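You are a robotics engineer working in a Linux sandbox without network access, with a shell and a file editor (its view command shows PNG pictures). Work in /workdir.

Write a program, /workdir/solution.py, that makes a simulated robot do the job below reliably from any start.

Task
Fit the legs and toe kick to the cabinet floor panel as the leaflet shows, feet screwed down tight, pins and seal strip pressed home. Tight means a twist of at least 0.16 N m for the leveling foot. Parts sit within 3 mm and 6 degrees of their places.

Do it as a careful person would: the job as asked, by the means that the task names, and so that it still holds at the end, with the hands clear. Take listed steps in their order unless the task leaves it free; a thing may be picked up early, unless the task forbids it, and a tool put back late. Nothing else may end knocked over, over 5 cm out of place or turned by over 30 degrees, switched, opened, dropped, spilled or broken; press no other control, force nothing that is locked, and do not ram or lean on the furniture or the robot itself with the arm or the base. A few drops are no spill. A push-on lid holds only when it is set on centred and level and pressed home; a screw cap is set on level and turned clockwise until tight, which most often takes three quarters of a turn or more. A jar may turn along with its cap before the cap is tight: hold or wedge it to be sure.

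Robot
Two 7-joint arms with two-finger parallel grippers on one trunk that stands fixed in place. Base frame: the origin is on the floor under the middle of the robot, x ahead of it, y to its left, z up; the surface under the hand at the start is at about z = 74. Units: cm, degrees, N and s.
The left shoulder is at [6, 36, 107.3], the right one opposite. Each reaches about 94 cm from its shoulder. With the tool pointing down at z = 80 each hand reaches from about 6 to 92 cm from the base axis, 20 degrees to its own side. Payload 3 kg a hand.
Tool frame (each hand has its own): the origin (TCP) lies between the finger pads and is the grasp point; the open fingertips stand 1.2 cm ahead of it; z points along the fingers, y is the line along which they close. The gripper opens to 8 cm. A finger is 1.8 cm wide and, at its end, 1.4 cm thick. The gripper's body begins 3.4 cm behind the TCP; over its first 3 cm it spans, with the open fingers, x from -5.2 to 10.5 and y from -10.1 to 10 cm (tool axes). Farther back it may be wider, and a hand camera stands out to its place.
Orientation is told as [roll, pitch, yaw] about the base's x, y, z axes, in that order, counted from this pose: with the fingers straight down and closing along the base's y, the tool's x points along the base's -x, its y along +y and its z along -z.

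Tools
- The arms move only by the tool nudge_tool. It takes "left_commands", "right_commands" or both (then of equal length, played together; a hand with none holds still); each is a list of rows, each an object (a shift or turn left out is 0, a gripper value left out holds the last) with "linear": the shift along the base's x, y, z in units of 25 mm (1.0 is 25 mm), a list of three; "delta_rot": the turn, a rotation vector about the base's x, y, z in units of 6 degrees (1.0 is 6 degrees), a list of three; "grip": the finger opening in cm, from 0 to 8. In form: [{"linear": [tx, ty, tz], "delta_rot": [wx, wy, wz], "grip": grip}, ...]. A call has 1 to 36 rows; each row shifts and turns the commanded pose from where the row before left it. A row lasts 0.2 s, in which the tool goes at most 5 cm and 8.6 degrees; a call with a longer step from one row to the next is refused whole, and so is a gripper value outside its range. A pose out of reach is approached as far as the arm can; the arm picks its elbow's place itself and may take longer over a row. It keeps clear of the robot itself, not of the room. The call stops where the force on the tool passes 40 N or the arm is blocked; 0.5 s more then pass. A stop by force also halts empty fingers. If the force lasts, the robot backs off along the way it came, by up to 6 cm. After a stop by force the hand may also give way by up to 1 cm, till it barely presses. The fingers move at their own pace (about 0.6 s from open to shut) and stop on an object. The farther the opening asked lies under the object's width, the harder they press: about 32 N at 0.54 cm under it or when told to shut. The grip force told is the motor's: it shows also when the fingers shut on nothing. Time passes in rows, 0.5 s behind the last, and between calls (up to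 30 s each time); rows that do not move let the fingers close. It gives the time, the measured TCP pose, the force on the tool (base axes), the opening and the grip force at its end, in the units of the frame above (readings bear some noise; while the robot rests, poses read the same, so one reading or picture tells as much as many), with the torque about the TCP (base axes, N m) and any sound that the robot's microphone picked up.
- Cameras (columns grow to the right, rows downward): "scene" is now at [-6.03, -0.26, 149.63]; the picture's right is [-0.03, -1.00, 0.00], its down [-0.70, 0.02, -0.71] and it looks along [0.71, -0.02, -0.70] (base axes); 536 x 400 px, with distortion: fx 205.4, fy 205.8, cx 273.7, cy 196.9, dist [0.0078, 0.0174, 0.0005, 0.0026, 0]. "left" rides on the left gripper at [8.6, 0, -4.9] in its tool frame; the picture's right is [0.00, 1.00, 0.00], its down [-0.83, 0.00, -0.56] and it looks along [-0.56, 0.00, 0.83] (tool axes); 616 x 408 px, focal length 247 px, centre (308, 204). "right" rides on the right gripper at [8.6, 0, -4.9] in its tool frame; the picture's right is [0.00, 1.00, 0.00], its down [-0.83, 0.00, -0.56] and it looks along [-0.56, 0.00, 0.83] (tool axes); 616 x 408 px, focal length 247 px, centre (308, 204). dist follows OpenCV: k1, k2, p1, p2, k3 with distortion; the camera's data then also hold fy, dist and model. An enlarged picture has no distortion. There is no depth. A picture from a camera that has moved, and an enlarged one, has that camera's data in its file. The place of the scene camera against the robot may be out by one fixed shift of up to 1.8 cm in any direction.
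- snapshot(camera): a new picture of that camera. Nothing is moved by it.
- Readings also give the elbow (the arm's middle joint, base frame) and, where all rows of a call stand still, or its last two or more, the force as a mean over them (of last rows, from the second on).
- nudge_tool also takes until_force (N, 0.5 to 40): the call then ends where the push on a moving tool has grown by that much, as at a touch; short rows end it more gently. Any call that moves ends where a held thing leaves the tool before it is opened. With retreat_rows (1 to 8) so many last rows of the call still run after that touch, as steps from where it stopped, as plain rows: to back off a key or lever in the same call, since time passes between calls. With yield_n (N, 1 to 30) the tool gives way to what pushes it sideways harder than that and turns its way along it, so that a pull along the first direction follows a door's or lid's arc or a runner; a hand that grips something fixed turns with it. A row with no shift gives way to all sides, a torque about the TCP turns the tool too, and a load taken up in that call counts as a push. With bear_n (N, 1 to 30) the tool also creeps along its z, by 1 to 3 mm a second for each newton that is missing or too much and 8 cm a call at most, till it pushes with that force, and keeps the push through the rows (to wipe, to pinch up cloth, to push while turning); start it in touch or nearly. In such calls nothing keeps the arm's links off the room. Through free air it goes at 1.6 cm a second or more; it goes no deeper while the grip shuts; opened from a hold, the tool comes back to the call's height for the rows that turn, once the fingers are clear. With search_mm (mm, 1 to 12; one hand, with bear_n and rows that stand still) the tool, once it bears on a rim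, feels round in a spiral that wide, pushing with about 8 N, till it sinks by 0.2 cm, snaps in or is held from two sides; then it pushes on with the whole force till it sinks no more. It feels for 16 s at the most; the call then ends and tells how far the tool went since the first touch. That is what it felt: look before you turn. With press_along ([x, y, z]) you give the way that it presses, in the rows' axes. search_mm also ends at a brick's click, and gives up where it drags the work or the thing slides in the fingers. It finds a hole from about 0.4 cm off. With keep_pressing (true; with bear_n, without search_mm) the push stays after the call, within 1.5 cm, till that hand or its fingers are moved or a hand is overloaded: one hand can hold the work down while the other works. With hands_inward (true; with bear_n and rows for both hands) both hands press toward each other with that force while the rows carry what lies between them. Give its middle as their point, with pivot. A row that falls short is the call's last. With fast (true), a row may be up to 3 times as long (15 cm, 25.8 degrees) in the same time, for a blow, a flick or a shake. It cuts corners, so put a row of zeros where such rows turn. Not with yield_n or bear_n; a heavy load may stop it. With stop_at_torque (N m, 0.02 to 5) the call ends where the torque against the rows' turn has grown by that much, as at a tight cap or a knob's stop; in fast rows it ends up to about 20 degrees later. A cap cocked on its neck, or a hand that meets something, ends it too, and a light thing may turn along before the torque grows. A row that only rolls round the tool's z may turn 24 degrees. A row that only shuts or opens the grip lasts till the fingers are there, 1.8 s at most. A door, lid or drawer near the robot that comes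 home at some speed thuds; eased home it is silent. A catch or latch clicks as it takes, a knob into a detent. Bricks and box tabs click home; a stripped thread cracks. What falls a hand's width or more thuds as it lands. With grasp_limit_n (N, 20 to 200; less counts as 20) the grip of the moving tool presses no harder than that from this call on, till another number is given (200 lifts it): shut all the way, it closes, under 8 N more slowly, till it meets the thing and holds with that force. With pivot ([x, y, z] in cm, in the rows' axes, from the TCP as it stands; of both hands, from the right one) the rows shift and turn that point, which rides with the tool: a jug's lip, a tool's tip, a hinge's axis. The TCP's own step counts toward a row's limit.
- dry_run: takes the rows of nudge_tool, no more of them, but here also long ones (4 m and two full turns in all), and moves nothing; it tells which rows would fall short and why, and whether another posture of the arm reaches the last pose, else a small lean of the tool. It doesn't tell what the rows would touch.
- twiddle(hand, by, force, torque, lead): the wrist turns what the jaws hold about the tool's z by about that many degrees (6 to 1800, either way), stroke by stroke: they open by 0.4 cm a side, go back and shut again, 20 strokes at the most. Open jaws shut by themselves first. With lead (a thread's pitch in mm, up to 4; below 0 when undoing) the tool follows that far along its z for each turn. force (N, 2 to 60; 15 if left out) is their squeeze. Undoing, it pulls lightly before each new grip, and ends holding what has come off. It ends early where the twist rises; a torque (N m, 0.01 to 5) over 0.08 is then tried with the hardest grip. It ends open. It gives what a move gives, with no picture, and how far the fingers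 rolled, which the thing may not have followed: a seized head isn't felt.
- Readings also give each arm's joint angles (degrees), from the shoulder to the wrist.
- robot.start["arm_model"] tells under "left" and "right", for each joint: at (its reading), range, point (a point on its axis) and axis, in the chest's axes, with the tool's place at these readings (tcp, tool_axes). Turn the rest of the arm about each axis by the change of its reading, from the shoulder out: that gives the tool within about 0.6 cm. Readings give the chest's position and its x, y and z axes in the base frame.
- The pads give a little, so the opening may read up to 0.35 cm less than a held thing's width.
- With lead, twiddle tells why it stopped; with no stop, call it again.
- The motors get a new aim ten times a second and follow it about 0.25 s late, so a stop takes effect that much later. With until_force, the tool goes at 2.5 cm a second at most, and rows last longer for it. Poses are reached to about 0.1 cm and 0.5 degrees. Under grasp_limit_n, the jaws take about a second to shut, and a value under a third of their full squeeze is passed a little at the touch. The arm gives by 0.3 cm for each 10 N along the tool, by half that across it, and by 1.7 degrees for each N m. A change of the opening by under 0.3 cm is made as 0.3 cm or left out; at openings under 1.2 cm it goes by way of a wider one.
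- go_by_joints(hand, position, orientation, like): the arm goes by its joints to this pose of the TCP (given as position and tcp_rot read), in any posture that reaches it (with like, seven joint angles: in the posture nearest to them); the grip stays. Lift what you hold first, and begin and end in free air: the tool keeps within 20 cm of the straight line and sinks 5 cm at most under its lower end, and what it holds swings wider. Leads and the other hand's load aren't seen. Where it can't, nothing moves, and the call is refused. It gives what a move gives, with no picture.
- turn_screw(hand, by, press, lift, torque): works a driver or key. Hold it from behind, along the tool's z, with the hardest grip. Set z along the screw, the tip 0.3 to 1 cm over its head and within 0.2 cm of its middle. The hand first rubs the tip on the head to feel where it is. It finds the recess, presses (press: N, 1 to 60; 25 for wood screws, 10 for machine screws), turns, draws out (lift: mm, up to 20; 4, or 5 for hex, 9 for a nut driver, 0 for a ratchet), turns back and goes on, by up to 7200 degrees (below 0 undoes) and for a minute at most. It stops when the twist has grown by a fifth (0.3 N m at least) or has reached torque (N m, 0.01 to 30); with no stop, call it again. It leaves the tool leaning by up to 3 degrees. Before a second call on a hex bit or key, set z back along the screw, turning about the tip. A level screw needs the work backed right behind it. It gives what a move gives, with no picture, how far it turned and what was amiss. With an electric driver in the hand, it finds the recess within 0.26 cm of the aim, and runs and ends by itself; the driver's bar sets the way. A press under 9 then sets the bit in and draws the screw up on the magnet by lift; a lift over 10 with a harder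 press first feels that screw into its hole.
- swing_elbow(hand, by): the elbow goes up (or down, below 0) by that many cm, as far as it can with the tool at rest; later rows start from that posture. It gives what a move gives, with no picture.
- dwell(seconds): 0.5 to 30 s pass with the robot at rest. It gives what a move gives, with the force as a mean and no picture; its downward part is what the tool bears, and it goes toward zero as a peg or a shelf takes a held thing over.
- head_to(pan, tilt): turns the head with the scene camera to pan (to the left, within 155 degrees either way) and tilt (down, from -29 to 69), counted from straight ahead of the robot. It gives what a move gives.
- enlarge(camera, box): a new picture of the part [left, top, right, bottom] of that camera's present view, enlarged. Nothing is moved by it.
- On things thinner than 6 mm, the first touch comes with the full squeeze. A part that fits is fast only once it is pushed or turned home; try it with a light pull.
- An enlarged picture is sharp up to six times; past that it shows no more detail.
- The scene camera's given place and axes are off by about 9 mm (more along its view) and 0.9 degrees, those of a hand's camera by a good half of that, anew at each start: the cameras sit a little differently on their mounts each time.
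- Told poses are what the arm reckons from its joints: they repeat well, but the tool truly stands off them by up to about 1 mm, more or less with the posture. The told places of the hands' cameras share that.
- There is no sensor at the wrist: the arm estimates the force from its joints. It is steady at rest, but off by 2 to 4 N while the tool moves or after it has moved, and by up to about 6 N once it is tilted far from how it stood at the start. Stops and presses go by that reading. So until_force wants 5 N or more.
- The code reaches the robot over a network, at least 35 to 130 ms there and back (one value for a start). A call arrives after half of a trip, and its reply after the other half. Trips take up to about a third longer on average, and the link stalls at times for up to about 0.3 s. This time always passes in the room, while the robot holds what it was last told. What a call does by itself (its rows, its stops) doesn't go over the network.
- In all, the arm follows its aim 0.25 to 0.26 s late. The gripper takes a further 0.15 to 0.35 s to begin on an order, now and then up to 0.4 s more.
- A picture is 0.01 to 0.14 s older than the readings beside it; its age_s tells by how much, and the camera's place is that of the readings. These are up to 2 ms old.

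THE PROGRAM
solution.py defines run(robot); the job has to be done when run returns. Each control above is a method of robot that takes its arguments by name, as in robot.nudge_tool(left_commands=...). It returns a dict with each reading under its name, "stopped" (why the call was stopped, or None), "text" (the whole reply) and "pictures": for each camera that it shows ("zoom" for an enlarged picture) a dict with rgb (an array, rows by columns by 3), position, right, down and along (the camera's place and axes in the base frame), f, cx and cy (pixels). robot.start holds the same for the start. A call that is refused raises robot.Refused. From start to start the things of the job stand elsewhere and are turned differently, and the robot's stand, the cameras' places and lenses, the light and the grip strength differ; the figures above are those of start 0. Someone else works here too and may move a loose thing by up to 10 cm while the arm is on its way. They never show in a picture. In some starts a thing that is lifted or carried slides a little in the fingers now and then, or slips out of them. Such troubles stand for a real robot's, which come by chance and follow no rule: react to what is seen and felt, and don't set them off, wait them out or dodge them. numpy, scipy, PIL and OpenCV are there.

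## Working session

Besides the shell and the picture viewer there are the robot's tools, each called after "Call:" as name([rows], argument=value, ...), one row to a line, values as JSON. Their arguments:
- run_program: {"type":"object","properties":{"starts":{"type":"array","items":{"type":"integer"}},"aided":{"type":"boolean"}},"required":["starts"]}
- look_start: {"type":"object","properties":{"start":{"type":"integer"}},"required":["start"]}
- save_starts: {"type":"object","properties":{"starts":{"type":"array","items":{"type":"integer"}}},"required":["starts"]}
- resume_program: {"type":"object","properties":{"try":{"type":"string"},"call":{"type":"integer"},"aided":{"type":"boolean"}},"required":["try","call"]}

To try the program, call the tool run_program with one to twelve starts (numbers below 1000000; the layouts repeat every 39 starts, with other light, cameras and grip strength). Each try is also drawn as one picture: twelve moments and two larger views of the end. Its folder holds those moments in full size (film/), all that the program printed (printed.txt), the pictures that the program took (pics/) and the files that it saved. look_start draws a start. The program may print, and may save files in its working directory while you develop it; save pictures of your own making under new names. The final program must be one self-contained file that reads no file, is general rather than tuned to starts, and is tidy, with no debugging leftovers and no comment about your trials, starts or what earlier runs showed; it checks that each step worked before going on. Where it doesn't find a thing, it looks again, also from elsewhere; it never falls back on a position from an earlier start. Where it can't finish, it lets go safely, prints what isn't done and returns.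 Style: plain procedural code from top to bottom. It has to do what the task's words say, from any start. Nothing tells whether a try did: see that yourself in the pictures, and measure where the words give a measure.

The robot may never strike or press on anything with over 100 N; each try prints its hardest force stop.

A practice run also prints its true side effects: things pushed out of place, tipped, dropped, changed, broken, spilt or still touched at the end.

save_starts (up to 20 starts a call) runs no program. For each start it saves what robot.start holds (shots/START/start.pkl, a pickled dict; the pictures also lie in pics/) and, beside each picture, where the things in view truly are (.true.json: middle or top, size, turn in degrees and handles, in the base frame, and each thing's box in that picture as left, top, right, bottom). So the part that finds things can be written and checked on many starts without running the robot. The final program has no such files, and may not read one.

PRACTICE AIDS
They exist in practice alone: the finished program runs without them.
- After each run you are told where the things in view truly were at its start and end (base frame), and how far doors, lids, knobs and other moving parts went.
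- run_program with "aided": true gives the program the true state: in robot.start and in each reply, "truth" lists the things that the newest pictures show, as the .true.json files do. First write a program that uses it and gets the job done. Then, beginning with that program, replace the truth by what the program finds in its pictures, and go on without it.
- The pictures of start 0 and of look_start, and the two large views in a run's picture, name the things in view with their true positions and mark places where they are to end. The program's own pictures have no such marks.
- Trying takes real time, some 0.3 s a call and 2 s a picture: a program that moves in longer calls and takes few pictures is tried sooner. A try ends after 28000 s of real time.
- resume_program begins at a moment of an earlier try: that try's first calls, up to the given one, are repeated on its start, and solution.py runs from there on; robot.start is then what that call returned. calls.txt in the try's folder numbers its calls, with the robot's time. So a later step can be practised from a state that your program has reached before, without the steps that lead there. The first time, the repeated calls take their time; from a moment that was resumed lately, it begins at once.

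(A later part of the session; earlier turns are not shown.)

```bash
cd /workdir && cat src/a_geo.py src/b_vis.py src/c_search.py
```

```text
"""Fits sockets, pins, legs, clips, feet, toe kick and seal strip to a cabinet floor panel.

Lengths are in cm, angles in degrees, poses are 4 x 4 matrices in the base frame.
Each part is a small solid model whose outline is fitted to the hand cameras' pictures.
"""
from itertools import product

import cv2
import numpy as np
from scipy.ndimage import gaussian_filter1d, map_coordinates, maximum_filter1d
from scipy.optimize import least_squares
from scipy.spatial import ConvexHull
from scipy.spatial.transform import Rotation
from scipy.special import expit
import pickle, time, os  #DEV

HANDS = ('left', 'right')
TABLE = 74.0
UP = np.array([0.0, 0.0, 1.0])
inv = np.linalg.inv
norm = np.linalg.norm


# ---------------------------------------------------------------- poses

def shift(x=0.0, y=0.0, z=0.0):
    pose = np.eye(4)
    pose[:3, 3] = x, y, z
    return pose


def turn(x=0.0, y=0.0, z=0.0):
    """The pose for a rotation vector."""
    pose = np.eye(4)
    pose[:3, :3] = Rotation.from_rotvec([x, y, z], degrees=True).as_matrix()
    return pose


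def rotation_of(pose):
    return Rotation.from_matrix(pose[:3, :3]).as_rotvec(degrees=True)


def apply(pose, points):
    return np.asarray(points, float) @ pose[:3, :3].T + pose[:3, 3]


def wrap(angle, period=360.0):
    return (angle + period / 2) % period - period / 2


def heading(vector):
    return np.degrees(np.arctan2(vector[1], vector[0]))


def lean_of(pose):
    return np.degrees(np.arccos(np.clip(pose[2, 2], -1, 1)))


def level_pose(pose):
    return shift(*pose[:3, 3]) @ turn(z=heading(pose[:3, 0]))


def unit(vectors):
    return vectors / (norm(vectors, axis=-1, keepdims=True) + 1e-12)


# ---------------------------------------------------------------- models of the parts

def circle(radius, x=0.0, y=0.0, start=0.0, end=360.0, count=32):
    a = np.radians(np.linspace(start, end, count, endpoint=end - start < 360))
    return np.c_[x + radius * np.cos(a), y + radius * np.sin(a)]


def rectangle(x0, x1, y0, y1):
    return np.array([[x0, y0], [x1, y0], [x1, y1], [x0, y1]], float)


def planes_of(points):
    return np.unique(ConvexHull(points).equations.round(6), axis=0)


def along_sides(outline, spacing):
    """Points along a polygon, with the side's direction and the length that each stands for."""
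    rows = []
    for a, b in zip(outline, np.roll(outline, -1, 0)):
        count = max(1, round(norm(b - a) / spacing))
        rows += [[*(a + (b - a) * (k + 0.5) / count), *unit(b - a), norm(b - a) / count] for k in range(count)]
    return np.array(rows)


def prism(outline, low, high, spacing, pose=np.eye(4)):
    """Corners and edges of a prism.

    Each edge row holds a point, its tangent, the normals of the two faces that meet there,
    the length it stands for, and 1 where the edge is sharp (0 on a curved wall).
    """
    edges = [[x, y, z, tx, ty, 0, ty, -tx, 0, 0, 0, facing, length, 1]
             for x, y, tx, ty, length in along_sides(outline, spacing) for z, facing in ((low, -1), (high, 1))]
    sides = unit(np.roll(outline, -1, 0) - outline)
    count = max(1, round((high - low) / spacing))
    for p, a, b in zip(outline, np.roll(sides, 1, 0), sides):
        for z in low + (high - low) * (np.arange(count) + 0.5) / count:
            edges.append([*p, z, 0, 0, 1, a[1], -a[0], 0, b[1], -b[0], 0, (high - low) / count, a @ b < 0.7])
    edges = np.array(edges, float)
    edges[:, :12] = edges[:, :12] @ np.kron(np.eye(4), pose[:3, :3].T)
    return apply(pose, [[*p, z] for p in outline for z in (low, high)]), edges


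def build(colour, prisms, rims=(), spacing=0.25):
    """A model made of prisms (outline, bottom, top, turn) and rims on level faces (outline, height, facing, weight)."""
    pieces, edges = zip(*(prism(*numbers[:3], spacing, *numbers[3:]) for numbers in prisms))
    edges = list(np.vstack(edges))
    for outline, z, facing, weight in rims:
        for x, y, tx, ty, length in along_sides(outline, spacing):
            edges.append([x, y, z, tx, ty, 0, 0, 0, facing, 0, 0, facing, length * weight, 1])
    edges, corners = np.array(edges, float), np.vstack(pieces)
    skin = edges[np.unique((edges[:, :3] / 0.45).round(), axis=0, return_index=True)[1], :3]
    middle = (corners.min(0) + corners.max(0)) / 2
    return dict(colour=colour, edges=edges, pieces=list(pieces), solids=[planes_of(p) for p in pieces], skin=skin,
                corners=corners, middle=middle, radius=norm(corners - middle, axis=1).max())


BIG_HOLES = [(x, y) for x in (-9.7, 7.3) for y in (11.2, -11.2)]
TAB = 3.6
SMALL_HOLES = [(x, y - TAB * np.sign(y)) for x, y in BIG_HOLES]
FLANGE = np.vstack([circle(1.3, -1.08, 1.08, 90, 180, 6), circle(1.3, -1.08, -1.08, 180, 270, 6),
                    [[1.7, -2.38], [2.2, -2.25]], circle(1.0, 3.68, -0.5, -63, 0, 5),
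                    circle(1.0, 3.68, 0.5, 0, 63, 5), [[2.2, 2.25], [1.7, 2.38]]])
TONGUE = np.array([[-1, 0], [1, 0], [1, 3.05], [0.72, 3.4], [-0.72, 3.4], [-1, 3.05]])

MODELS = {
    'panel': build('white', [(rectangle(-14, 14, -15.25, 15.25), -1.8, 0)],
                   [(circle(0.75, *p), 0, 1, 4) for p in BIG_HOLES]
                   + [(circle(0.41, *p, count=16), 0, 1, 4) for p in SMALL_HOLES]
                   + [(np.array([[12.8, -15.0], [12.8, 15.0]]), 0, 1, 0.5)], 0.8),
    'socket': build('black', [(circle(0.73, count=20), -1.1, 0), (FLANGE, 0, 0.5), (circle(2.095), 0.5, 2.2)],
                    [(rectangle(-1.225, 1.225, -1.225, 1.225), 2.2, 1, 1.5), (circle(0.42, TAB, count=16), 0.5, 1, 2),
                     (circle(0.42, TAB, count=16), 0, -1, 2)]),
    'pin': build('red', [(circle(0.375, count=20), -1.78, 0), (circle(0.725), 0, 1.17)], spacing=0.15),
    'leg': build('black', [(rectangle(-1.16, 1.16, -1.16, 1.16), 0.05, 1.8), (circle(1.6), 1.8, 7.17)],
                 [(circle(1.05), 7.2, 1, 1.5)], 0.2),
    'clip': build('yellow', [(circle(2.15), 0, 1.2), (rectangle(1.9, 3.0, -1, 1), 0, 1.2),
                             (TONGUE, 3.0, 3.3, turn(y=90) @ turn(z=90))],
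                  [(circle(1.65), 1.2, 1, 1), (circle(1.65), 0, -1, 1)]),
    'foot': build('grey', [(circle(1.0, count=24), -2.0, 0), (circle(2.315), 0, 1.4)]),
    'board': build('wood', [(rectangle(-0.8, 0.8, -15.25, 15.25), 0, 8.3)]
                   + [(rectangle(-1.6, -0.8, y - 1.5, y + 1.5), 3.55, 4.95) for y in (11.2, -11.2)], spacing=0.5),
    'seal': build('black', [(rectangle(-1.05, 1.05, -15.25, 15.25), 0, 1.2)], spacing=0.5),
    'socket tray': build('wood', [(rectangle(-10.5, 10.5, -10.75, 10.75), 0, 2.6)], spacing=0.8),
    'foot tray': build('wood', [(rectangle(-7.25, 7.25, -6.7, 6.7), 0, 2.6)], spacing=0.8),
    'rest': build('wood', [(rectangle(-2.7, 2.7, -11, 11), 0, 0.6)]
                  + [(rectangle(x, x + 0.9, y - 1.2, y + 1.2), 0.6, 1.9) for x in (-1.8, 0.9) for y in (-6.5, 6.5)]),
    'leaflet': build('white', [(np.array([[0, 0], [19.2, 0], [14.85, 25.7]]), -21, 21)], spacing=0.8),
}

# The turn about its own axis after which a part looks the same (0: it is round).
SYMMETRY = dict(panel=360, socket=360, pin=0, leg=90, clip=360, foot=0, board=360, seal=180)

# The directions, in a part's own frame, that can point down when it lies at rest; upright comes first.
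DOWNS = {
    'panel': [(0, 0, -1)],
    'socket': [(0, 0, -1), (0.27, 0, -0.96), (0, 0.55, -0.84), (0, -0.55, -0.84), (-0.55, 0, -0.84),
               (0, 0.98, 0.19), (0, -0.98, 0.19), (-0.98, 0, 0.19), (0, 0, 1)],
    'pin': [(0, 0, -1), (1, 0, 0), (0, 0, 1)],
    'leg': [(0, 0, -1), (1, 0, 0), (0, 0, 1)],
    'clip': [(0, 0, -1), (1, 0, 0), (0.35, 0.94, 0), (0.35, -0.94, 0), (-0.39, 0, 0.92)],
    'foot': [(0, 0, -1), (0.82, 0, -0.57), (1, 0, 0), (0, 0, 1)],
    'board': [(0, 0, -1), (1, 0, 0), (-0.98, 0, -0.2)],
    'seal': [(0, 0, -1), (1, 0, 0), (0, 0, 1)],
}

# Those of them in which it can be set down.
STEADY = dict(socket=[(0, 0, -1), (0, 0.98, 0.19), (0, -0.98, 0.19), (-0.98, 0, 0.19)], pin=[(1, 0, 0)],
              leg=[(0, 0, -1), (1, 0, 0)], clip=[(0, 0, -1), (1, 0, 0)], foot=[(0.82, 0, -0.57), (1, 0, 0)],
              board=[(0, 0, -1)], seal=[(0, 0, -1)])


def resting(kind, down):
    """The pose of a part that rests on the plane z = 0 with its middle over the origin."""
    down = unit(np.array(down, float))
    axis = np.cross(down, -UP)
    pose = turn(*(unit(axis) if norm(axis) > 1e-6 else np.eye(3)[0]) * np.degrees(np.arccos(-down[2])))
    x, y, _ = apply(pose, MODELS[kind]['middle'])
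    return shift(-x, -y, -apply(pose, MODELS[kind]['corners'])[:, 2].min()) @ pose


def yaws_of(kind, pose, step):
    """The turns about the vertical that give a part in this pose a different look."""
    period = SYMMETRY[kind] if abs(pose[2, 2]) > 0.99 else 360
    return np.arange(0, max(period, 1), step)


# ---------------------------------------------------------------- pictures

def make_view(picture, camera, cast, fingers):
    """A picture with its camera's pose, its colours relative to white, and the fingers that hide things in it."""
    rgb = (picture['rgb'] / cast).astype(np.float32)
    soft = cv2.GaussianBlur(rgb, (0, 0), 0.7)
    white = np.clip(np.percentile(soft.mean(2), 95), 0.9, 1.5)
    total = soft.sum(2) + 0.12 * white
    return dict(rgb=rgb / white, light=soft.mean(2) / white, red=(soft[..., 0] - soft[..., 1]) / total,
                yellow=(soft[..., 1] - soft[..., 2]) / total, camera=camera, f=picture['f'],
                centre=np.array([picture['cx'], picture['cy']]) - 0.5, fingers=fingers,
                blockers=[planes_of(corners) for corners in fingers], cache={})


def project(view, points):
    d = (points - view['camera'][:3, 3]) @ view['camera'][:3, :3]
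    return view['centre'] + view['f'] * d[..., :2] / np.maximum(d[..., 2:], 0.5)


def onto_plane(view, pixels, z):
    rays = np.c_[(pixels - view['centre']) / view['f'], np.ones(len(pixels))] @ view['camera'][:3, :3].T
    return view['camera'][:3, 3] + rays * (z - view['camera'][2, 3]) / np.minimum(rays[:, 2:], -1e-3)


def in_picture(view, pixels, border=3):
    height, width = view['light'].shape
    return ((pixels > border) & (pixels < [width - 1 - border, height - 1 - border])).all(-1)


def sample(image, pixels):
    return map_coordinates(image, [pixels[..., 1], pixels[..., 0]], order=1, mode='nearest')


def colour_map(view, colour):
    """How well each pixel agrees with a colour, from 0 to 1."""
    if colour not in view['cache']:
        light, red, yellow = view['light'], view['red'], view['yellow']
        plain = expit((0.045 - abs(red)) / 0.008) * expit((0.055 - abs(yellow)) / 0.01)
        view['cache'][colour] = {
            'black': lambda: plain * expit((0.5 - light) / 0.04),
            'grey': lambda: plain * expit((light - 0.2) / 0.03) * expit((0.9 - light) / 0.04),
            'white': lambda: plain * expit((light - 0.45) / 0.05),
            'red': lambda: expit((red - 0.17) / 0.025),
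            'yellow': lambda: expit((yellow - 0.19) / 0.02) * expit((0.22 - red) / 0.02),
            'wood': lambda: expit((red - 0.025) / 0.008) * expit((yellow - 0.03) / 0.01),
        }[colour]()
    return view['cache'][colour]


def hidden(points, eye, solids):
    """Which points lie in or behind one of the convex solids, seen from the eye."""
    result = np.zeros(len(points), bool)
    for planes in solids:
        height = points @ planes[:, :3].T + planes[:, 3] + 0.02
        rate = (eye - points) @ planes[:, :3].T
        crossing = -height / np.where(abs(rate) < 1e-9, 1e-9, rate)
        enter = np.where(rate < 0, crossing, 0).max(1)
        leave = np.where(rate >= 0, crossing, 1).min(1)
        result |= np.maximum(enter, 0) < np.minimum(leave, 1)
    return result


def placed_solids(solids, pose):
    return [planes @ inv(pose) for planes in solids]


def in_the_way(model, pose, eye, blockers):
    """The solids of those blockers (middle, radius, solids) that lie near the line of sight to a model."""
    sight = apply(pose, model['middle']) - eye
    return [planes for middle, radius, solids in blockers for planes in solids
            if norm(eye + sight * np.clip((middle - eye) @ sight / (sight @ sight), 0, 1) - middle)
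            < radius + model['radius']]


def contour(model, pose, view, blockers=()):
    """The model's edges that show in a view: points, pixels, normals, weights, and which are its outline."""
    edges = model['edges']
    eye = apply(inv(pose), view['camera'][:3, 3])
    sight = unit(eye - edges[:, :3])
    first, second = (sight * edges[:, 6:9]).sum(1), (sight * edges[:, 9:12]).sum(1)
    rim = (first > 0) != (second > 0)
    keep = np.flatnonzero(rim | ((np.minimum(first, second) > 0.2) & (edges[:, 13] > 0)))
    keep = keep[~hidden(edges[keep, :3], eye, model['solids'])]
    edges, rim = edges[keep], rim[keep]
    points = apply(pose, edges[:, :3])
    pixels = project(view, points)
    tangent = (project(view, apply(pose, edges[:, :3] + 0.01 * edges[:, 3:6])) - pixels) / 0.01
    outward = project(view, apply(pose, edges[:, :3] + 0.01 * (edges[:, 6:9] + edges[:, 9:12]))) - pixels
    normal = unit(tangent[:, ::-1] * [1, -1])
    normal *= np.where((normal * outward).sum(1) < 0, -1, 1)[:, None]
    weight = np.minimum(norm(tangent, axis=1) * edges[:, 12] / 4, 1.0)
    keep = in_picture(view, pixels) & ((points - view['camera'][:3, 3]) @ view['camera'][:3, 2] > 2)
    keep[keep] = ~hidden(points[keep], view['camera'][:3, 3],
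                         view['blockers'] + in_the_way(model, pose, view['camera'][:3, 3], blockers))
    return points[keep], pixels[keep], normal[keep], weight[keep], rim[keep]


# In pixels: the spacing of samples across an edge, an edge's scatter, and how far a whole outline may be swollen.
STEP, EDGE_NOISE, SWELL = 0.5, 0.4, 0.3
GAMMA = 2.2


def edge_profiles(view, colour, pixels, normal, rim, span):
    """Edge strength (0 to 1) at peaks along each normal, and each peak's exact offset in pixels."""
    offsets = STEP * np.arange(-span - 6, span + 7)
    lines = pixels[:, None] + offsets[:, None] * normal[:, None]
    across = normal[:, None, ::-1] * [1, -1]
    values = np.stack([sum(sample(view['rgb'][..., c], lines + k * across) for k in (-1.2, 0, 1.2)) / 3
                       for c in range(3)], -1)
    slope = norm(gaussian_filter1d(values ** GAMMA, 1.5, axis=1, order=1), axis=2) / STEP / np.sqrt(3)
    shade = gaussian_filter1d((values ** GAMMA).mean(2), 1.5, axis=1) ** (1 / GAMMA) + 0.01
    level = (0.006 + 0.022 * shade) * GAMMA * shade ** (GAMMA - 1)
    a, b, c = slope[:, 5:-7], slope[:, 6:-6], slope[:, 7:-5]
    strength = ((b >= a) & (b > c)) * b ** 2 / (b ** 2 + level[:, 6:-6] ** 2)
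    inside = sample(colour_map(view, colour), lines[:, 2:-10])
    strength *= np.where(rim[:, None], 0.25 + 0.75 * inside, 1.0)
    return strength, offsets[6:-6] + STEP * np.clip(0.5 * (a - c) / np.minimum(a - 2 * b + c, -1e-9), -0.5, 0.5)


def about(pivot, twist):
    """The motion for a shift and a turn about a point."""
    return shift(*(pivot + twist[:3])) @ turn(*twist[3:]) @ shift(*-pivot)


def measure_edges(group, motion, pivot, views, reach):
    """Edge profiles of the moved group in all views, with how each edge goes in the picture for a further twist."""
    parts = []
    for (kind, pose, blockers), view in product(group, views):
        points, pixels, normal, weight, rim = contour(MODELS[kind], motion @ pose, view, blockers)
        pull = np.stack([((project(view, points + 0.01 * axis) - pixels) * normal).sum(1) / 0.01
                         for axis in np.eye(3)], 1)
        rates = np.c_[pull, np.radians(np.cross(points - apply(motion, pivot), pull))]
        parts.append((view, MODELS[kind]['colour'], pixels, normal, rim, weight, rates))
    rim, weight, rates = (np.concatenate([part[k] for part in parts]) for k in (4, 5, 6))
    span = int(np.clip(norm(rates * reach, axis=1).max(initial=0) + 3, 3, 40) / STEP)
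    strength, offset = map(np.vstack, zip(*(edge_profiles(*part[:5], span) for part in parts)))
    return strength, offset, rates, weight * np.where(rim, 1.0, 0.6), rim, span


SCATTER = np.random.default_rng(0).normal(size=(1200, 6))


def fit_group(group, pivot, views, doubt, axes=np.eye(3)):
    """Fits things (kind, pose, blockers) that move as one to the edges in the views.

    doubt tells how far off they may be: three shifts and three turns about the pivot, along the given axes.
    Gives the motion that puts them right, and the share of their edges that were found.
    """
    frame = np.kron(np.eye(2), axes) * np.maximum(doubt, 1e-4)
    strength, _, rates, weight, _, span = measure_edges(group, np.eye(4), pivot, views, 2.5 * norm(frame, axis=1))
    if weight.sum() < 4:
        return np.eye(4), 0.0
    rates = rates @ frame / STEP
    rows = np.arange(len(weight))[:, None]
    best = np.zeros(6)
    for scale in (1.0, 0.5, 0.25, 0.1):
        blur = max(1.2, 0.3 * scale * np.median(norm(rates, axis=1)))
        soft = gaussian_filter1d(maximum_filter1d(strength, 2 * int(blur) + 1, axis=1), blur / 2, axis=1)
        trials = np.vstack([best, best + scale * SCATTER])
        cells = np.clip(np.rint(rates @ trials.T).astype(int) + span, 0, 2 * span)
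        best = trials[(weight @ soft[rows, cells] / weight.sum() - 0.004 * (trials ** 2).sum(1)).argmax()]
    for width in (1.5, 1.0, 0.7):
        strength, offset, rates, weight, rim, _ = measure_edges(group, about(pivot, frame @ best), pivot, views, 0)
        if weight.sum() < 4:
            return np.eye(4), 0.0
        rates, change = np.c_[rates @ frame, SWELL * rim], np.zeros(7)
        for _ in range(4):
            agree = strength * np.exp(-0.5 * ((offset - (rates @ change)[:, None]) / width) ** 2)
            rows = np.arange(len(weight)), agree.argmax(1)
            trust = weight * agree[rows] / EDGE_NOISE ** 2
            change = np.linalg.solve(rates.T * trust @ rates + np.eye(7),
                                     rates.T * trust @ offset[rows] - np.r_[best, 0])
        best = best + change[:6]
    return about(pivot, frame @ best), weight @ agree[rows] / weight.sum()


def fit(kind, pose, views, doubt, blockers=(), centre=None):
    """Fits one thing, turning it about a point of its own (its middle if none is given); gives pose and score."""
    pivot = apply(pose, MODELS[kind]['middle'] if centre is None else centre)
    motion, score = fit_group([(kind, pose, blockers)], pivot, views, doubt)
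    return motion @ pose, score


def direction_maps(view, colour):
    """For 16 directions, how near each pixel is to an edge that leaves the colour that way."""
    if ('edges', colour) not in view['cache']:
        soft = cv2.GaussianBlur(view['rgb'], (0, 0), 0.9)
        slopes = [cv2.Sobel(soft, cv2.CV_32F, *order) / 8 for order in ((1, 0), (0, 1))]
        level = 0.008 + 0.025 * soft.mean(2)
        covered = np.zeros(level.shape, np.uint8)
        for corners in view['fingers']:
            cv2.fillConvexPoly(covered, cv2.convexHull(project(view, corners).astype(np.int32)), 1)
        covered[[0, -1]] = covered[:, [0, -1]] = 1
        maps = []
        for c, s in circle(1, count=16):
            across, along = [((a * slopes[0] + b * slopes[1]) ** 2).mean(2) for a, b in ((c, s), (-s, c))]
            inside = cv2.warpAffine(colour_map(view, colour), np.array([[1, 0, 2 * c], [0, 1, 2 * s]]),
                                    level.shape[::-1])
            strength = cv2.dilate((inside * across / (across + 5 * along + level ** 2)).astype(np.float32),
                                  np.ones((3, 3)))
            maps.append(np.where(covered, 0.3, strength))
        view['cache']['edges', colour] = np.array(maps)
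    return view['cache']['edges', colour]


def at_pixels(image, pixels, *first):
    height, width = image.shape[-2:]
    pixels = np.rint(pixels).astype(int)
    return image[(*first, pixels[..., 1].clip(0, height - 1), pixels[..., 0].clip(0, width - 1))]


def guesses(kind, views, region, poses, count):
    """Slides the part, in each of the poses, over a region (x0, x1, y0, y1); gives the likeliest places."""
    model = MODELS[kind]
    pitch = np.clip(0.12 * model['radius'], 0.25, 0.45)
    grid = np.mgrid[region[0]:region[1]:pitch, region[2]:region[3]:pitch, 0:1].reshape(3, -1).T
    near = [cv2.dilate(cv2.blur(colour_map(view, model['colour']), (4, 4)),
                       np.ones((25, 25) if kind == 'clip' else (5, 5))) for view in views]
    found, tiles = [], {}
    for pose in poses:
        middle = apply(pose, model['middle'])
        key = tuple(middle.round(1))
        if key not in tiles:
            votes = 0
            for view, image in zip(views, near):
                pixels = project(view, grid + middle)
                votes += np.where(in_picture(view, pixels), np.where(at_pixels(image, pixels) > 0.5, 1, -1), 0)
            cells = grid[votes > 0]
            tile = (cells[:, :2] // 7) @ [1000, 1]
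            tiles[key] = [cells[tile == t] for t in np.unique(tile)]
        for cells in tiles[key]:
            centre, score = cells.mean(0), 0
            for view in views:
                points, _, normal, weight, rim = contour(model, shift(*centre) @ pose, dict(view, blockers=[]))
                total = np.cumsum(weight * rim)
                if len(total) == 0 or total[-1] < 3:
                    score += np.full(len(cells), 0.3)
                    continue
                picks = np.searchsorted(total, total[-1] * (np.arange(40) + 0.5) / 40)
                bins = np.rint(np.arctan2(normal[picks, 1], normal[picks, 0]) * 8 / np.pi).astype(int) % 16
                pixels = project(view, points[picks] + (cells - centre)[:, None])
                score += at_pixels(direction_maps(view, model['colour']), pixels, bins).mean(1)
            for _ in range(3):
                k = score.argmax()
                found.append((score[k] / len(views), shift(*cells[k]) @ pose))
                score[norm(cells - cells[k], axis=1) < 2] = 0
    chosen = []
    for score, pose in sorted(found, key=lambda f: -f[0]):
        middle = apply(pose, model['middle'])
        rivals = [other for other in chosen if norm(apply(other, model['middle']) - middle) < 2]
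        if score > 0.25 and len(chosen) < count and len(rivals) < 6:
            chosen.append(pose)
    return chosen
```

```bash
cd /workdir && cat src/d_arm.py src/e_find.py src/f_plan.py
```

```text
# ---------------------------------------------------------------- the hands and the room round them

STATE = dict(robot=None, reading=None, things=[], held={}, bias={}, offset={}, mount={}, cast={})
DOWN = np.diag([-1.0, 1.0, -1.0, 1.0])
MOUNT = np.array([[0, -0.8266, -0.5628, 8.6], [1, 0, 0, 0], [0, -0.5628, 0.8266, -4.9], [0, 0, 0, 1]])
SIDE, OTHER = dict(left=1, right=-1), dict(left='right', right='left')


def slab(outline, half_width):
    return np.array([[x, y, z] for x, z in outline for y in (-half_width, half_width)], float)


# The hand's body, camera, rear box and wrist in the tool frame, each a little larger than it is.
HAND_BODY = [slab([(-3.0, -3.2), (3.0, -3.2), (3.2, -10), (-3.2, -10)], 10.6),
             slab([(8.55, -4.0), (10.8, -6.5), (9.0, -8.2), (2.8, -9), (2.8, -5)], 2.5),
             slab([(-5.4, -4.3), (-2.8, -4.3), (-2.8, -9), (-5.4, -9)], 2.5),
             np.array([[*p, z] for p in circle(6.7, count=8) for z in (-9.5, -28)])]
HAND_PLANES = [planes_of(corners) for corners in HAND_BODY]


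def finger_pieces(opening):
    sections = [[(1.2, 0, 1.45), (-1.0, 0, 1.65)], [(-1.0, 0.4, 1.75), (-3.4, 0.3, 2.8)]]
    return [np.array([[x, side * (opening / 2 + y), z] for x in (-0.92, 0.92) for z, *ys in rows for y in ys])
            for side in (-1, 1) for rows in sections]


def hand_shape(opening, load=None):
    """Corners and solids of a hand, with the thing that it holds."""
    pieces = finger_pieces(opening)
    if load:
        pieces += [apply(load['grip'], corners) for corners in MODELS[load['kind']]['pieces']]
    return np.vstack(HAND_BODY + pieces), HAND_PLANES + [planes_of(corners) for corners in pieces]


def things(kind=None, **features):
    return [t for t in STATE['things']
            if kind in (None, t['kind']) and all(t.get(name) == value for name, value in features.items())]


def middle_of(thing):
    return apply(thing['pose'], MODELS[thing['kind']]['middle'])


def others(*left_out):
    """All things that stand on the bench, but for those named."""
    return [t for t in things() if t['state'] not in ('held', 'lost') and not any(t is u for u in left_out)]


def solids_of(standing):
    return [(middle_of(t), MODELS[t['kind']]['radius'], placed_solids(MODELS[t['kind']]['solids'], t['pose']))
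            for t in standing]


def room_of(standing):
    """What a hand can run into: points on these things' edges, and their solids."""
    points = [apply(t['pose'], MODELS[t['kind']]['skin']) for t in standing]
    return np.vstack([np.zeros((0, 3)), *points]), solids_of(standing)


def clearance(pose, shape, room):
    """The gap, up to 2 cm, between a hand at this pose and the room."""
    corners = apply(pose, shape[0])
    low, high = corners.min(0) - 2, corners.max(0) + 2
    gap = min(2.0, corners[:, 2].min() - TABLE)
    points = apply(inv(pose), room[0][((room[0] > low) & (room[0] < high)).all(1)])
    for planes in shape[1] if len(points) else []:
        gap = min(gap, (planes[:, :3] @ points.T + planes[:, 3:]).max(0).min())
    for middle, radius, solids in room[1]:
        near = corners[norm(corners - middle, axis=1) < radius + 2]
        for planes in solids if len(near) else []:
            gap = min(gap, (planes[:, :3] @ near.T + planes[:, 3:]).max(0).min())
    return gap


def wrist_state(hand, pose):
    """For a tool pose: how much reach is to spare, and the angle of the last joint."""
    x, y, z = apply(inv(pose), [6.0, 36.0 * SIDE[hand], 107.3]) + [0, 0, 20.7]
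    return 71.9 - np.hypot(np.hypot(x, y) - 8.8, z), wrap(SIDE[hand] * heading([x, y]) + 45) - 45


def strain(hand, pose):
    """How near a tool pose is to the arm's limits: 0 is easy, and more than 9 cannot be done."""
    reach, roll = wrist_state(hand, pose)
    if reach < 0.15 or not -195 < roll < 108 or pose[2, 2] > -0.55:
        return 99.0
    return 0.6 * max(0, 1 - reach / 1.5) + max(0, abs(roll + 45) - 125) / 40


# ---------------------------------------------------------------- moving

def call(name, **arguments):
    reply = getattr(STATE['robot'], name)(**arguments)
    if 'left_position' in reply:
        STATE['reading'] = reply
    dev_call(name, arguments, reply)  #DEV
    return reply


def read(hand, what):
    return np.array(STATE['reading'][f'{hand}_{what}'], float)


def tool(hand):
    pose = shift(*(read(hand, 'position') + STATE['bias'][hand] + STATE['offset'][hand]))
    pose[:3, :3] = Rotation.from_euler('xyz', read(hand, 'tcp_rot'), degrees=True).as_matrix()
    return pose @ DOWN


def posture(position, yaw, tilt=(0, 0, 0)):
    """The pose of a tool that points down, is turned by yaw and then leaned by a rotation vector."""
    return shift(*position) @ turn(*tilt) @ turn(z=yaw) @ DOWN


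def numbers_of(hand, pose, roll=None):
    """Position, yaw and lean of a tool pose, with the yaw unwound as the last joint's range demands."""
    tilt = unit(np.cross(-UP, pose[:3, 2])) * (180 - lean_of(pose))
    yaw = heading((turn(*-tilt) @ pose @ DOWN)[:3, 0])
    roll = wrist_state(hand, pose)[1] if roll is None else roll
    about = heading(pose[:2, 3] - [6.0, 36.0 * SIDE[hand]]) + SIDE[hand] * roll
    return np.r_[pose[:3, 3], about + wrap(yaw - about), tilt]


def here(hand):
    return numbers_of(hand, tool(hand), read(hand, 'joint angles')[6])


def between(start, end, pace):
    """Poses from one set of numbers to another, a row apart, starting and ending gently."""
    change = end - start
    length = max(norm(change[:3]) / pace, (abs(change[3]) + norm(change[4:])) / 8, 0.1)
    ease = [1 / 3, 2 / 3] if length > 2 and pace > 1 else []
    shares = np.cumsum([*ease, *np.ones(int(np.ceil(length - len(ease)))), *ease[::-1]])
    return [posture(n[:3], n[3], n[4:]) for n in start + np.outer(shares / shares[-1], change)]


def rows_for(start, poses):
    return [dict(linear=list((b[:3, 3] - a[:3, 3]) / 2.5), delta_rot=list(rotation_of(b @ inv(a)) / 6))
            for a, b in zip([start, *poses], poses)]


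def play(hand, rows, **options):
    """Plays rows for one hand and tells why they were stopped, if they were. A lost load raises."""
    for first in range(0, len(rows), 36):
        stopped = call('nudge_tool', **{f'{hand}_commands': rows[first:first + 36]}, **options)['stopped']
        load = STATE['held'].get(hand)
        if load and ('left the tool' in (stopped or '') or read(hand, 'opening') < load['width'] - 0.6):
            load.update(pose=tool(hand) @ load['grip'], state='lost')
            del STATE['held'][hand]
            raise RuntimeError(f"the {load['kind']} slipped out of the fingers")
        if stopped:
            return stopped
    return None


def glide(hand, target, pace=3.5, grip=None, **options):
    """Goes straight to a pose; pace is in cm a row."""
    start = here(hand)
    end = numbers_of(hand, target)
    if abs(wrap(end[3] - start[3])) < 15:
        end[3] = start[3] + wrap(end[3] - start[3])
    rows = rows_for(tool(hand), between(start, end, pace))
    if grip is not None:
        rows[0]['grip'] = grip
    return play(hand, rows, **options)


def error_of(hand, target):
    now = tool(hand)
    return max(norm(target[:3, 3] - now[:3, 3]), 0.2 * norm(rotation_of(target @ inv(now))))


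def step_to(hand, target, pace, **options):
    """A short, exact move. Turns smaller than the play in the joints are left out."""
    now = tool(hand)
    if norm(rotation_of(target @ inv(now))) > 0.6:
        return glide(hand, target, pace, **options)
    count = int(np.ceil(norm(target[:3, 3] - now[:3, 3]) / pace + 1e-6))
    return play(hand, [dict(linear=list((target[:3, 3] - now[:3, 3]) / count / 2.5))] * count, **options)


def settle(hand, target, within):
    """Corrects what is left between the tool and a pose near it."""
    for _ in range(2):
        if error_of(hand, target) > within:
            step_to(hand, target, 1.0)
    return error_of(hand, target) < max(2 * within, 0.3)


def set_grip(hand, opening):
    play(hand, [dict(grip=float(opening))])
    return float(read(hand, 'opening'))


def travel(hand, target, grip=None):
    """Goes up, across and down to a pose, as low as the things on the bench allow."""
    shape = hand_shape(max(read(hand, 'opening'), grip or 0), STATE['held'].get(hand))
    room = room_of(others())
    start, end = here(hand), numbers_of(hand, target)
    level = max(start[2], end[2], 88 if things(state='lost') and hand not in STATE['held'] else 0)
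    while True:
        over = [np.r_[n[:2], level, n[3:]] for n in (start, end)]
        if level > 104 or all(clearance(pose, shape, room) > 0.9 for pose in between(*over, 1.2)):
            break
        level += 0.7
    legs = [between(a, b, 3.5) for a, b in zip([start, *over], [*over, end]) if norm(a - b) > 0.01]
    rows = rows_for(tool(hand), sum(legs, []))
    if grip is not None and rows:
        rows[len(legs[0]) if level > start[2] + 0.01 and len(legs) > 1 else 0]['grip'] = grip
    stopped = play(hand, rows)
    if not settle(hand, target, 0.4):
        raise RuntimeError(f'the {hand} hand did not get where it was sent ({stopped})')


def arm_can(hand, targets):
    """Asks the robot whether the arm can go through these poses from where it is."""
    stops = [here(hand), *(numbers_of(hand, target) for target in targets)]
    numbers = np.vstack([np.linspace(a, b, 9)[1:] for a, b in zip(stops, stops[1:])])
    rows = rows_for(tool(hand), [posture(n[:3], n[3], n[4:]) for n in numbers])
    reply = call('dry_run', **{f'{hand}_commands': rows})
    log('dry', reply['text'])  #DEV
    return f'{hand} hand would fall short' not in reply


def rest_pose(hand):
    return posture([48, 38 * SIDE[hand], 103], 0)


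def withdraw(hand):
    if error_of(hand, rest_pose(hand)) > 3:
        travel(hand, rest_pose(hand))


# ---------------------------------------------------------------- looking

def camera_of(picture):
    camera = shift(*picture['position'])
    camera[:3, :3] = Rotation.from_matrix(np.array([picture[k] for k in ('right', 'down', 'along')]).T).as_matrix()
    return camera


def look(hand, points=None):
    """A view from a hand's camera; with points, the part of it round them, enlarged."""
    if points is None:
        picture = call('snapshot', camera=hand)['pictures'][hand]
    else:
        lens = dict(camera=tool(hand) @ MOUNT @ STATE['mount'][hand], f=247.0, centre=np.array([308, 204]))
        pixels = project(lens, points)
        low, high = pixels.min(0) - 14, pixels.max(0) + 14
        half = np.array([308, 204]) * np.clip(((high - low) / [616, 408]).max(), 0.33, 0.99)
        centre = np.clip((low + high) / 2, half, [616, 408] - half)
        picture = call('enlarge', camera=hand, box=[int(v) for v in (*centre - half, *centre + half)])
        picture = picture['pictures']['zoom']
    told = camera_of(picture)
    if hand not in STATE['cast']:
        colours = cv2.blur(picture['rgb'], (5, 5)).reshape(-1, 3).astype(float)
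        STATE['cast'][hand] = np.median(colours[colours[:, 2] >= np.percentile(colours[:, 2], 88)], 0)
    pose = shift(*STATE['offset'][hand]) @ told @ inv(MOUNT)
    fingers = [apply(pose, corners) for corners in finger_pieces(read(hand, 'opening'))]
    view = make_view(picture, pose @ MOUNT @ STATE['mount'][hand], STATE['cast'][hand], fingers)
    view.update(tool=pose, told=told)
    view['blockers'] += placed_solids(hand_shape(read(OTHER[hand], 'opening'))[1], tool(OTHER[hand]))
    for holder, part in STATE['held'].items():
        part['pose'] = tool(holder) @ part['grip']
    dev_view(hand, picture, view)  #DEV
    return view


def viewpoint(hand, point, yaw, pitch, distance):
    """A tool pose from which the camera looks at a point, drawn back as far as the arm's reach demands."""
    pose = posture([0, 0, 0], yaw) @ turn(y=pitch)
    pose = shift(*(point - apply(pose @ MOUNT, [0, 0, distance]))) @ pose
    while wrist_state(hand, pose)[0] < 1.5 and pose[0, 3] > 40:
        pose = shift(*unit(np.r_[[6.0, 36.0 * SIDE[hand]] - pose[:2, 3], 0])) @ pose
    return pose


def add(kind, pose, state='loose'):
    STATE['things'].append(dict(kind=kind, pose=pose, state=state))
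    return STATE['things'][-1]


def standing_poses(kind, level, yaws):
    return [shift(z=level) @ turn(z=yaw) @ resting(kind, (0, 0, -1)) for yaw in yaws]


def search_panel(view):
    poses = standing_poses('panel', TABLE, np.arange(-30, 31, 2.0))
    fits = [fit('panel', pose, [view], [0.5, 0.5, 0.6, 0.6, 0.6, 1])
            for pose in guesses('panel', [view], (52, 90, -18, 18), poses, 8)]
    return max(fits, key=lambda f: f[1], default=(None, 0.0))


def calibrate(hand):
    """Finds how the camera truly sits on the hand, from views of the panel at several turns of the wrist."""
    marks = np.array([[x, y, 0] for x, y in BIG_HOLES])
    for spot in ([60, 6], [68, 14], [54, -4]):
        travel(hand, posture([spot[0], spot[1] * SIDE[hand], 99], 0), 8)
        STATE['cast'].pop(hand, None)
        view = look(hand)
        panel, score = search_panel(view)
        log('panel first', score)  #DEV
        if score < 0.5:
            continue
        seen = [(view['told'], apply(inv(view['camera']) @ panel, marks))]
        values = np.r_[np.zeros(6), panel[:3, 3] - STATE['offset'][hand], heading(panel[:3, 0])]

        def misfit(v):
            mount, holes = shift(*v[:3]) @ turn(*v[3:6]), apply(shift(*v[6:9]) @ turn(z=v[9]), marks)
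            return np.r_[np.ravel([apply(told @ mount, points) - holes for told, points in seen]), 0.05 * v[:6]]

        for yaw, pitch in ((45, 0), (0, -18), (-70, 0), (-95, 30), (-160, 28), (-160, 0)):
            aim = panel[:3, 3] + [-3, 2 * SIDE[hand], 0]
            travel(hand, viewpoint(hand, aim, yaw * SIDE[hand], pitch, 28))
            view = look(hand)
            pose, score = fit('panel', panel, [view], [0.5, 0.5, 0.4, 0.5, 0.5, 0.7])
            log('panel view', yaw, pitch, round(score, 2), read(hand, 'joint angles'))  #DEV
            if score > 0.45:
                seen.append((view['told'], apply(inv(view['camera']) @ pose, marks)))
                values = least_squares(misfit, values, loss='soft_l1', f_scale=0.05).x
                STATE['mount'][hand] = shift(*values[:3]) @ turn(*values[3:6])
                panel = shift(*(values[6:9] + STATE['offset'][hand])) @ turn(z=values[9])
        errors = abs(misfit(values)[:-6]).reshape(len(seen), -1).mean(1)
        log('calibration', hand, values, errors)  #DEV
        if (errors < 0.08).sum() >= 6:
            known = things('panel') or [add('panel', shift(z=TABLE + 1.8 - panel[2, 3]) @ panel, 'fixed')]
            offset = known[0]['pose'][:3, 3] - values[6:9]
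            STATE['offset'][hand] = offset if norm(offset[:2]) < 0.8 else offset * UP
            return
    raise RuntimeError('the panel was not found')


def blockers_for(*parts):
    """The other things that can hide these parts."""
    return solids_of([t for t in things() if t['state'] != 'lost' and not any(t is part for part in parts)])


def overlaps(kind, pose, standing):
    """Whether a part at this pose would take up room that another part has."""
    points = apply(pose, 0.8 * MODELS[kind]['skin'] + 0.2 * MODELS[kind]['middle'])
    return any(((planes[:, :3] @ points.T + planes[:, 3:]).max(0) < 0).mean() > 0.12
               for t in standing if t['kind'] in GRASPS and t['state'] != 'lost'
               for planes in placed_solids([planes_of(MODELS[t['kind']]['corners'])], t['pose']))


def discover(kind, views, region, poses, wanted, tilt=0.3):
    """Looks for parts of a kind that are not yet known, and adds up to so many of them."""
    doubt = [0.25, 0.25, 0.07 + 0.03 * tilt, tilt, tilt, max(min(15 / MODELS[kind]['radius'], 5), tilt)]
    trials = [pose for pose in guesses(kind, views, region, poses, 60) if not overlaps(kind, pose, things())]
    found = []
    while trials and len(found) < wanted:
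        blockers = blockers_for()
        fits = sorted((fit(kind, pose, views, doubt, blockers) for pose in trials[:14]), key=lambda f: -f[1])
        pose, score = max([fit(kind, pose, views, doubt, blockers) for pose, _ in fits[:3]] + fits[:1],
                          key=lambda f: f[1])
        log('discover', kind, desc(pose), score, len(trials))  #DEV
        if score < SURE or overlaps(kind, pose, things()):
            trials = trials[14:]
            continue
        middle = apply(pose, MODELS[kind]['middle']) - apply(level_pose(pose), MODELS[kind]['middle'])
        found.append(add(kind, shift(*middle[:2], poses[0][2, 3] - pose[2, 3]) @ level_pose(pose)))
        trials = [pose for pose in trials if not overlaps(kind, pose, found)]
    return found


SURE = 0.4


def views_of(hand, point, turns, distance=31):
    views = []
    withdraw(OTHER[hand])
    for ahead, yaw, pitch in turns:
        travel(hand, viewpoint(hand, point + [ahead, 0, 0], yaw * SIDE[hand], pitch, distance), None if hand in STATE['held'] else 8)
        views.append(look(hand))
    return views


# For each hand: its kinds of part, how many, how high their lowest points stand, and their likely turns.
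STOCK = dict(left=[('socket', 4, 1.5, range(0, 360, 12)), ('pin', 4, 0.8, [0]), ('leg', 4, 0, range(0, 90, 15))],
             right=[('foot', 4, 0.6, [0]), ('clip', 2, 0, range(0, 360, 12)),
                    ('seal', 1, 0, np.arange(66, 115, 1.5)), ('board', 1, 0.6, np.arange(66, 115, 1.5))])


def survey(hand):
    """Finds the parts on one hand's side of the bench, and what they stand in; gives the views."""
    side, views = SIDE[hand], []
    for turns in ([(-8, 0, 0), (8, 0, 0), (0, -100, 10)], [(-4, 50, 0), (6, -150, 25)], [(-8, -60, 0), (12, -30, -15)]):
        views += views_of(hand, np.array([74, 31 * side, TABLE + 2]), turns)
        for kind, count, height, yaws in STOCK[hand]:
            if len(things(kind)) < count:
                discover(kind, views[-3:], (48, 102, *sorted([8 * side, 52 * side])),
                         standing_poses(kind, TABLE + height, yaws), count - len(things(kind)))
        if all(len(things(kind)) == count for kind, count, _, _ in STOCK[hand]):
            return views
    raise RuntimeError(f'not all the parts on the {hand} were found')


def note_fixtures(views):
    """Adds the trays and the board's rest, which lie under their parts, and the leaflet on its stand."""
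    sockets, feet = [np.array([t['pose'][:3, 3] for t in things(kind)]) * [1, 1, 0] for kind in ('socket', 'foot')]
    across = np.mean([t['pose'][:3, 1] for t in things('socket')], 0)
    add('socket tray', shift(*sockets.mean(0)) @ turn(z=heading(across)) @ shift(2.8, -1.15, TABLE), 'fixed')
    spokes = feet - feet.mean(0)
    yaw = np.degrees(np.angle(-((spokes[:, 0] + 1j * spokes[:, 1]) ** 4).sum())) / 4
    add('foot tray', shift(*feet.mean(0)) @ turn(z=yaw) @ shift(z=TABLE), 'fixed')
    add('rest', things('board')[0]['pose'] @ shift(z=-0.6), 'fixed')
    poses = [shift(z=TABLE) @ turn(z=yaw) @ resting('leaflet', (0, -1, 0)) for yaw in np.arange(-20, 21, 2.0)]
    fits = [fit('leaflet', pose, views, [0.5, 0.5, 0.1, 0.1, 0.5, 1], blockers_for())
            for pose in guesses('leaflet', views, (92, 112, -25, 25), poses, 10)]
    log('leaflet', [(desc(p), round(s, 2)) for p, s in sorted(fits, key=lambda f: -f[1])[:2]])  #DEV
    if fits:
        add('leaflet', max(fits, key=lambda f: f[1])[0], 'fixed')


# ---------------------------------------------------------------- choosing a grasp

ANY = range(0, 360, 15)
RING = [a for a in ANY if 50 < a % 180 < 130]

# Where a part may be held: a point in it, its width there, the directions in which the fingers may close
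# (from the part's x), and how far above that point the tool's centre may stand. The best come first.
GRASPS = {
    'socket': [((0, 0, 1.6), 4.15, ANY, (0.4, 0.7, 0)), ((0, 0, 0.25), 4.76, (90, 270), (0, 0.5))],
    'pin': [((0, 0, 0.6), 1.5, ANY, (0.8, 0.95)), ((0, 0, 1.0), 1.5, ANY, (0.9, 0))],
    'leg': [((0, 0, 6.2), 3.2, ANY, (0, 0.6)), ((0, 0, 4.8), 3.2, ANY, (0.2,)), ((0, 0, 2.9), 3.2, ANY, (0.2,))],
    'clip': [((0, 0, 0.6), 4.3, RING, (0.85, 1.1, 0)), ((0.575, 0, 0.6), 5.45, (0, 180), (0.85, 1.1, 0))],
    'foot': [((0, 0, 0.7), 4.75, ANY, (0.75, 1.0, 0))],
    'board': [((0, 0, 7.2), 1.6, (0, 180), (0,))],
    'seal': [((0, y, 0.6), 2.1, (0, 180), (0.85, 1.1, 1.35)) for y in (0, 3, -3)],
}
PITCHES = (0, 12, -12, 24, -24, 34, -34, 41, -41, 45, -45, 49, -49, 54, -54)
HOVER = 4.5


def grasps_of(kind, pose):
    """All ways to hold a part that lies in this pose: cost, the tool's pose in the part's frame, width."""
    up, options = pose[2, :3], []
    for rank, (centre, width, directions, lifts) in enumerate(GRASPS[kind]):
        level = heading(up) + 90
        start = wrap(level, 15) if abs(up[2]) < 0.99 and len(directions) > 2 else 0
        for direction in directions:
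            closing = turn(z=start + direction)[:3, 0]
            if abs(closing @ up) > 0.14:
                continue
            ahead = unit((up @ closing) * closing - up)
            upright = np.eye(4)
            upright[:3, :3] = np.c_[np.cross(closing, ahead), closing, ahead]
            options += [(0.4 * rank + 0.2 * k + abs(pitch) / 25 + 2 * abs(closing @ up),
                         shift(*(centre - lift * ahead)) @ upright @ turn(y=pitch), width)
                        for k, lift in enumerate(lifts) for pitch in PITCHES]
    return sorted(options, key=lambda option: option[0])


def hindrance(hand, pose, opening, room, memo):
    """What it costs to come down to a tool pose with the fingers this far open; more than 9 cannot be done."""
    key = (hand, opening, id(room), (pose.round(2) + 0.0).tobytes())
    if key not in memo:
        cost = max(strain(hand, pose), strain(hand, shift(z=HOVER) @ pose))
        if opening not in memo:
            memo[opening] = hand_shape(opening)
        gaps = []
        for lift in (0, 1.0, 2.5, HOVER):
            if cost < 9:
                gaps.append(clearance(shift(z=lift) @ pose, memo[opening], room))
                cost += 99 * (gaps[-1] < 0.1)
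        memo[key] = cost + (max(0, 1 - min(gaps[1:])) if cost < 9 else 0)
    return memo[key]


def ways_to_take(hand, kind, pose, room, memo):
    """Yields the grasps of a part that the hand can come down to: least cost, cost, grasp, width, opening."""
    alone = room_of([dict(kind=kind, pose=pose)])
    for least, grasp, width in grasps_of(kind, pose):
        for extra, cost in ((1.4, 0), (0.8, 0.5)):
            cost += hindrance(hand, pose @ grasp, width + extra, room, memo)
            if cost < 9 and all(clearance(shift(z=lift) @ pose @ grasp, hand_shape(width + gap), alone) > 0.08
                                for lift, gap in ((0, 0.3), (0, extra), (1.0, extra), (2.5, extra))):
                yield least, least + cost, grasp, width, width + extra
                break


def best_move(hand, takes, pose, goals, room, memo, barred=()):
    """The cheapest grasp and goal (cost, pose of the part) with which a part can be taken and put there."""
    best = dict(cost=9.0)
    for least, cost, grasp, width, opening in takes:
        if least >= best['cost']:
            break
        roll = wrist_state(hand, pose @ grasp)[1]
        cost += abs(roll - read(hand, 'joint angles')[6]) / 700
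        cost += sum(penalty for other, penalty in barred if norm(other - pose @ grasp) < 0.35)
        for index, (extra, goal) in enumerate(goals):
            total = cost + extra + abs(wrist_state(hand, goal @ grasp)[1] - roll) / 500
            if total < best['cost']:
                total += hindrance(hand, goal @ grasp, width + 0.8, room, memo)
            if total < best['cost']:
                best = dict(cost=total, hand=hand, grasp=grasp, width=width, opening=opening, goal=goal, index=index)
    return best if 'hand' in best else None
```

```bash
cd /workdir && cat dev/off.py dev/show.sh; ls runs runs/012_start4 | head -150; nproc; free -g
```

```text
# offline helpers
import sys, glob
exec(open('/workdir/src/a_geo.py').read()); exec(open('/workdir/src/b_vis.py').read()); [exec(open('/workdir/src/%s.py'%n).read(),globals()) for n in ('c_search','d_arm','e_find','f_plan')]
log=lambda *a: print('  ',*[round(x,2) if isinstance(x,float) else x for x in a])
np.set_printoptions(precision=3,suppress=True,linewidth=200)
X = pickle.load(open('/workdir/dev/cal0.pkl','rb'))
def load0(f, hand):
    p = pickle.load(open('/workdir/runs/'+f+'.pkl','rb'))
    cam = np.eye(4); cam[:3,:3] = Rotation.from_matrix(np.array([p['right'],p['down'],p['along']]).T).as_matrix(); cam[:3,3]=p['position']
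    c = X[:6] if hand=='left' else X[6:12]
    cam = cam @ shift(*c[:3]) @ turn(*np.degrees(c[3:]))
    if hand=='right': cam[:3,3] -= X[29:32]
    cam[2,3] += 75.8 - X[28]
    v = make_view(p, cam, np.array([1.05,1,0.89])*185 if hand=='left' else np.array([1.05,1,0.9])*165, []); v['raw']=p['rgb']; v['pic']=p
    return v
def overlay(v, items, size=420, label=''):
    us = [contour(MODELS[k], T, v) for k,T in items]
    allp = np.vstack([u[1] for u in us])
    if len(allp)==0: return np.zeros((size,size,3),np.uint8)
    c = (allp.min(0)+allp.max(0))/2; h = (allp.max(0)-allp.min(0)).max()/2*1.15+4
    s = size/(2*h); A = np.array([[s,0,size/2-s*c[0]],[0,s,size/2-s*c[1]]])
    im = cv2.warpAffine(v['raw'], A, (size,size), flags=cv2.INTER_CUBIC)
    im = (255*(im/255.)**0.6).astype(np.uint8)
    for P,uv,n,w,rim in us:
        for q,r in zip(uv,rim):
            cv2.circle(im, tuple(np.rint((A@[*q,1])*8).astype(int)), 8, (0,255,0) if r else (0,200,255), -1, cv2.LINE_AA, 3)
    cv2.putText(im,label,(3,14),0,0.45,(255,0,255),1)
    return im
def tile(ims, cols, out='/tmp/m.png'):
    h = max(i.shape[0] for i in ims); w = max(i.shape[1] for i in ims)
    M = np.zeros((h*((len(ims)+cols-1)//cols), w*cols, 3), np.uint8)
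    for k,i in enumerate(ims): M[k//cols*h:k//cols*h+i.shape[0], k%cols*w:k%cols*w+i.shape[1]] = i
    cv2.imwrite(out, M[...,::-1])
def desc(T): return '%s yaw %.2f lean %.2f' % (T[:3,3].round(3), heading(T[:3,0]), lean_of(T))
def loadv(run, n):
    d=pickle.load(open('/workdir/runs/%s/v%03d.pkl'%(run,n),'rb')); p=dict(d['picture']); p['rgb']=cv2.imdecode(p['rgb'],1)
    v=make_view(p,d['camera'],d['cast'],d['fingers']); v.update(raw=p['rgb'],tool=d['tool'],told=d['told'],truth=d['truth'],things=d['things']); return v
def nviews(run): return len(glob.glob('/workdir/runs/%s/v*.pkl'%run))
show () 
{ 
    awk -v a=$2 -v b=$3 '/^\[[0-9]+ /{n=substr($1,2)+0; on=(n>=a&&n<=b)} on' runs/$1/log.txt | grep -v '^\(left\|right\|chest\|head\|time\)' | cut -c1-${4:-210}
}
runs:
002_start1
003_start0
004_start0
005_start0
006_start0
007_start0
008_start0
009_start1
009_start10
009_start11
009_start12
009_start2
009_start3
009_start4
009_start5
009_start6
009_start7
009_start8
009_start9
010_start1
010_start2
010_start3
010_start4
010_start5
010_start6
011_start2
011_start4
012_start2
012_start4
012_start5

runs/012_start4:
calls.txt
cp_board2.pkl
cp_boardNone.pkl
cp_clip2.pkl
cp_clip3.pkl
cp_foot0.pkl
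cp_foot1.pkl
cp_foot2.pkl
cp_foot3.pkl
cp_leg0.pkl
cp_leg1.pkl
cp_leg2.pkl
cp_leg3.pkl
cp_pin0.pkl
cp_pin1.pkl
cp_pin2.pkl
cp_pin3.pkl
cp_sealNone.pkl
cp_socket0.pkl
cp_socket1.pkl
cp_socket2.pkl
cp_socket3.pkl
film
film.png
log.txt
pics
printed.txt
solution.py
v001.pkl
v002.pkl
v003.pkl
v004.pkl
v005.pkl
v006.pkl
v007.pkl
v008.pkl
v009.pkl
v010.pkl
v011.pkl
v012.pkl
v013.pkl
v014.pkl
v015.pkl
v016.pkl
v017.pkl
v018.pkl
v019.pkl
v020.pkl
v021.pkl
v022.pkl
v023.pkl
v024.pkl
v025.pkl
v026.pkl
v027.pkl
v028.pkl
v029.pkl
v030.pkl
v031.pkl
v032.pkl
v033.pkl
v034.pkl
v035.pkl
v036.pkl
v037.pkl
v038.pkl
v039.pkl
v040.pkl
v041.pkl
v042.pkl
v043.pkl
v044.pkl
v045.pkl
v046.pkl
v047.pkl
v048.pkl
v049.pkl
v050.pkl
v051.pkl
v052.pkl
v053.pkl
v054.pkl
v055.pkl
v056.pkl
v057.pkl
v058.pkl
v059.pkl
v060.pkl
v061.pkl
v062.pkl
v063.pkl
v064.pkl
v065.pkl
v066.pkl
v067.pkl
v068.pkl
v069.pkl
v070.pkl
v071.pkl
v072.pkl
v073.pkl
v074.pkl
v075.pkl
v076.pkl
v077.pkl
v078.pkl
v079.pkl
v080.pkl
v081.pkl
v082.pkl
v083.pkl
2
               total        used        free      shared  buff/cache   available
Mem:               3           0           3           0           0           3
Swap:              0           0           0
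```

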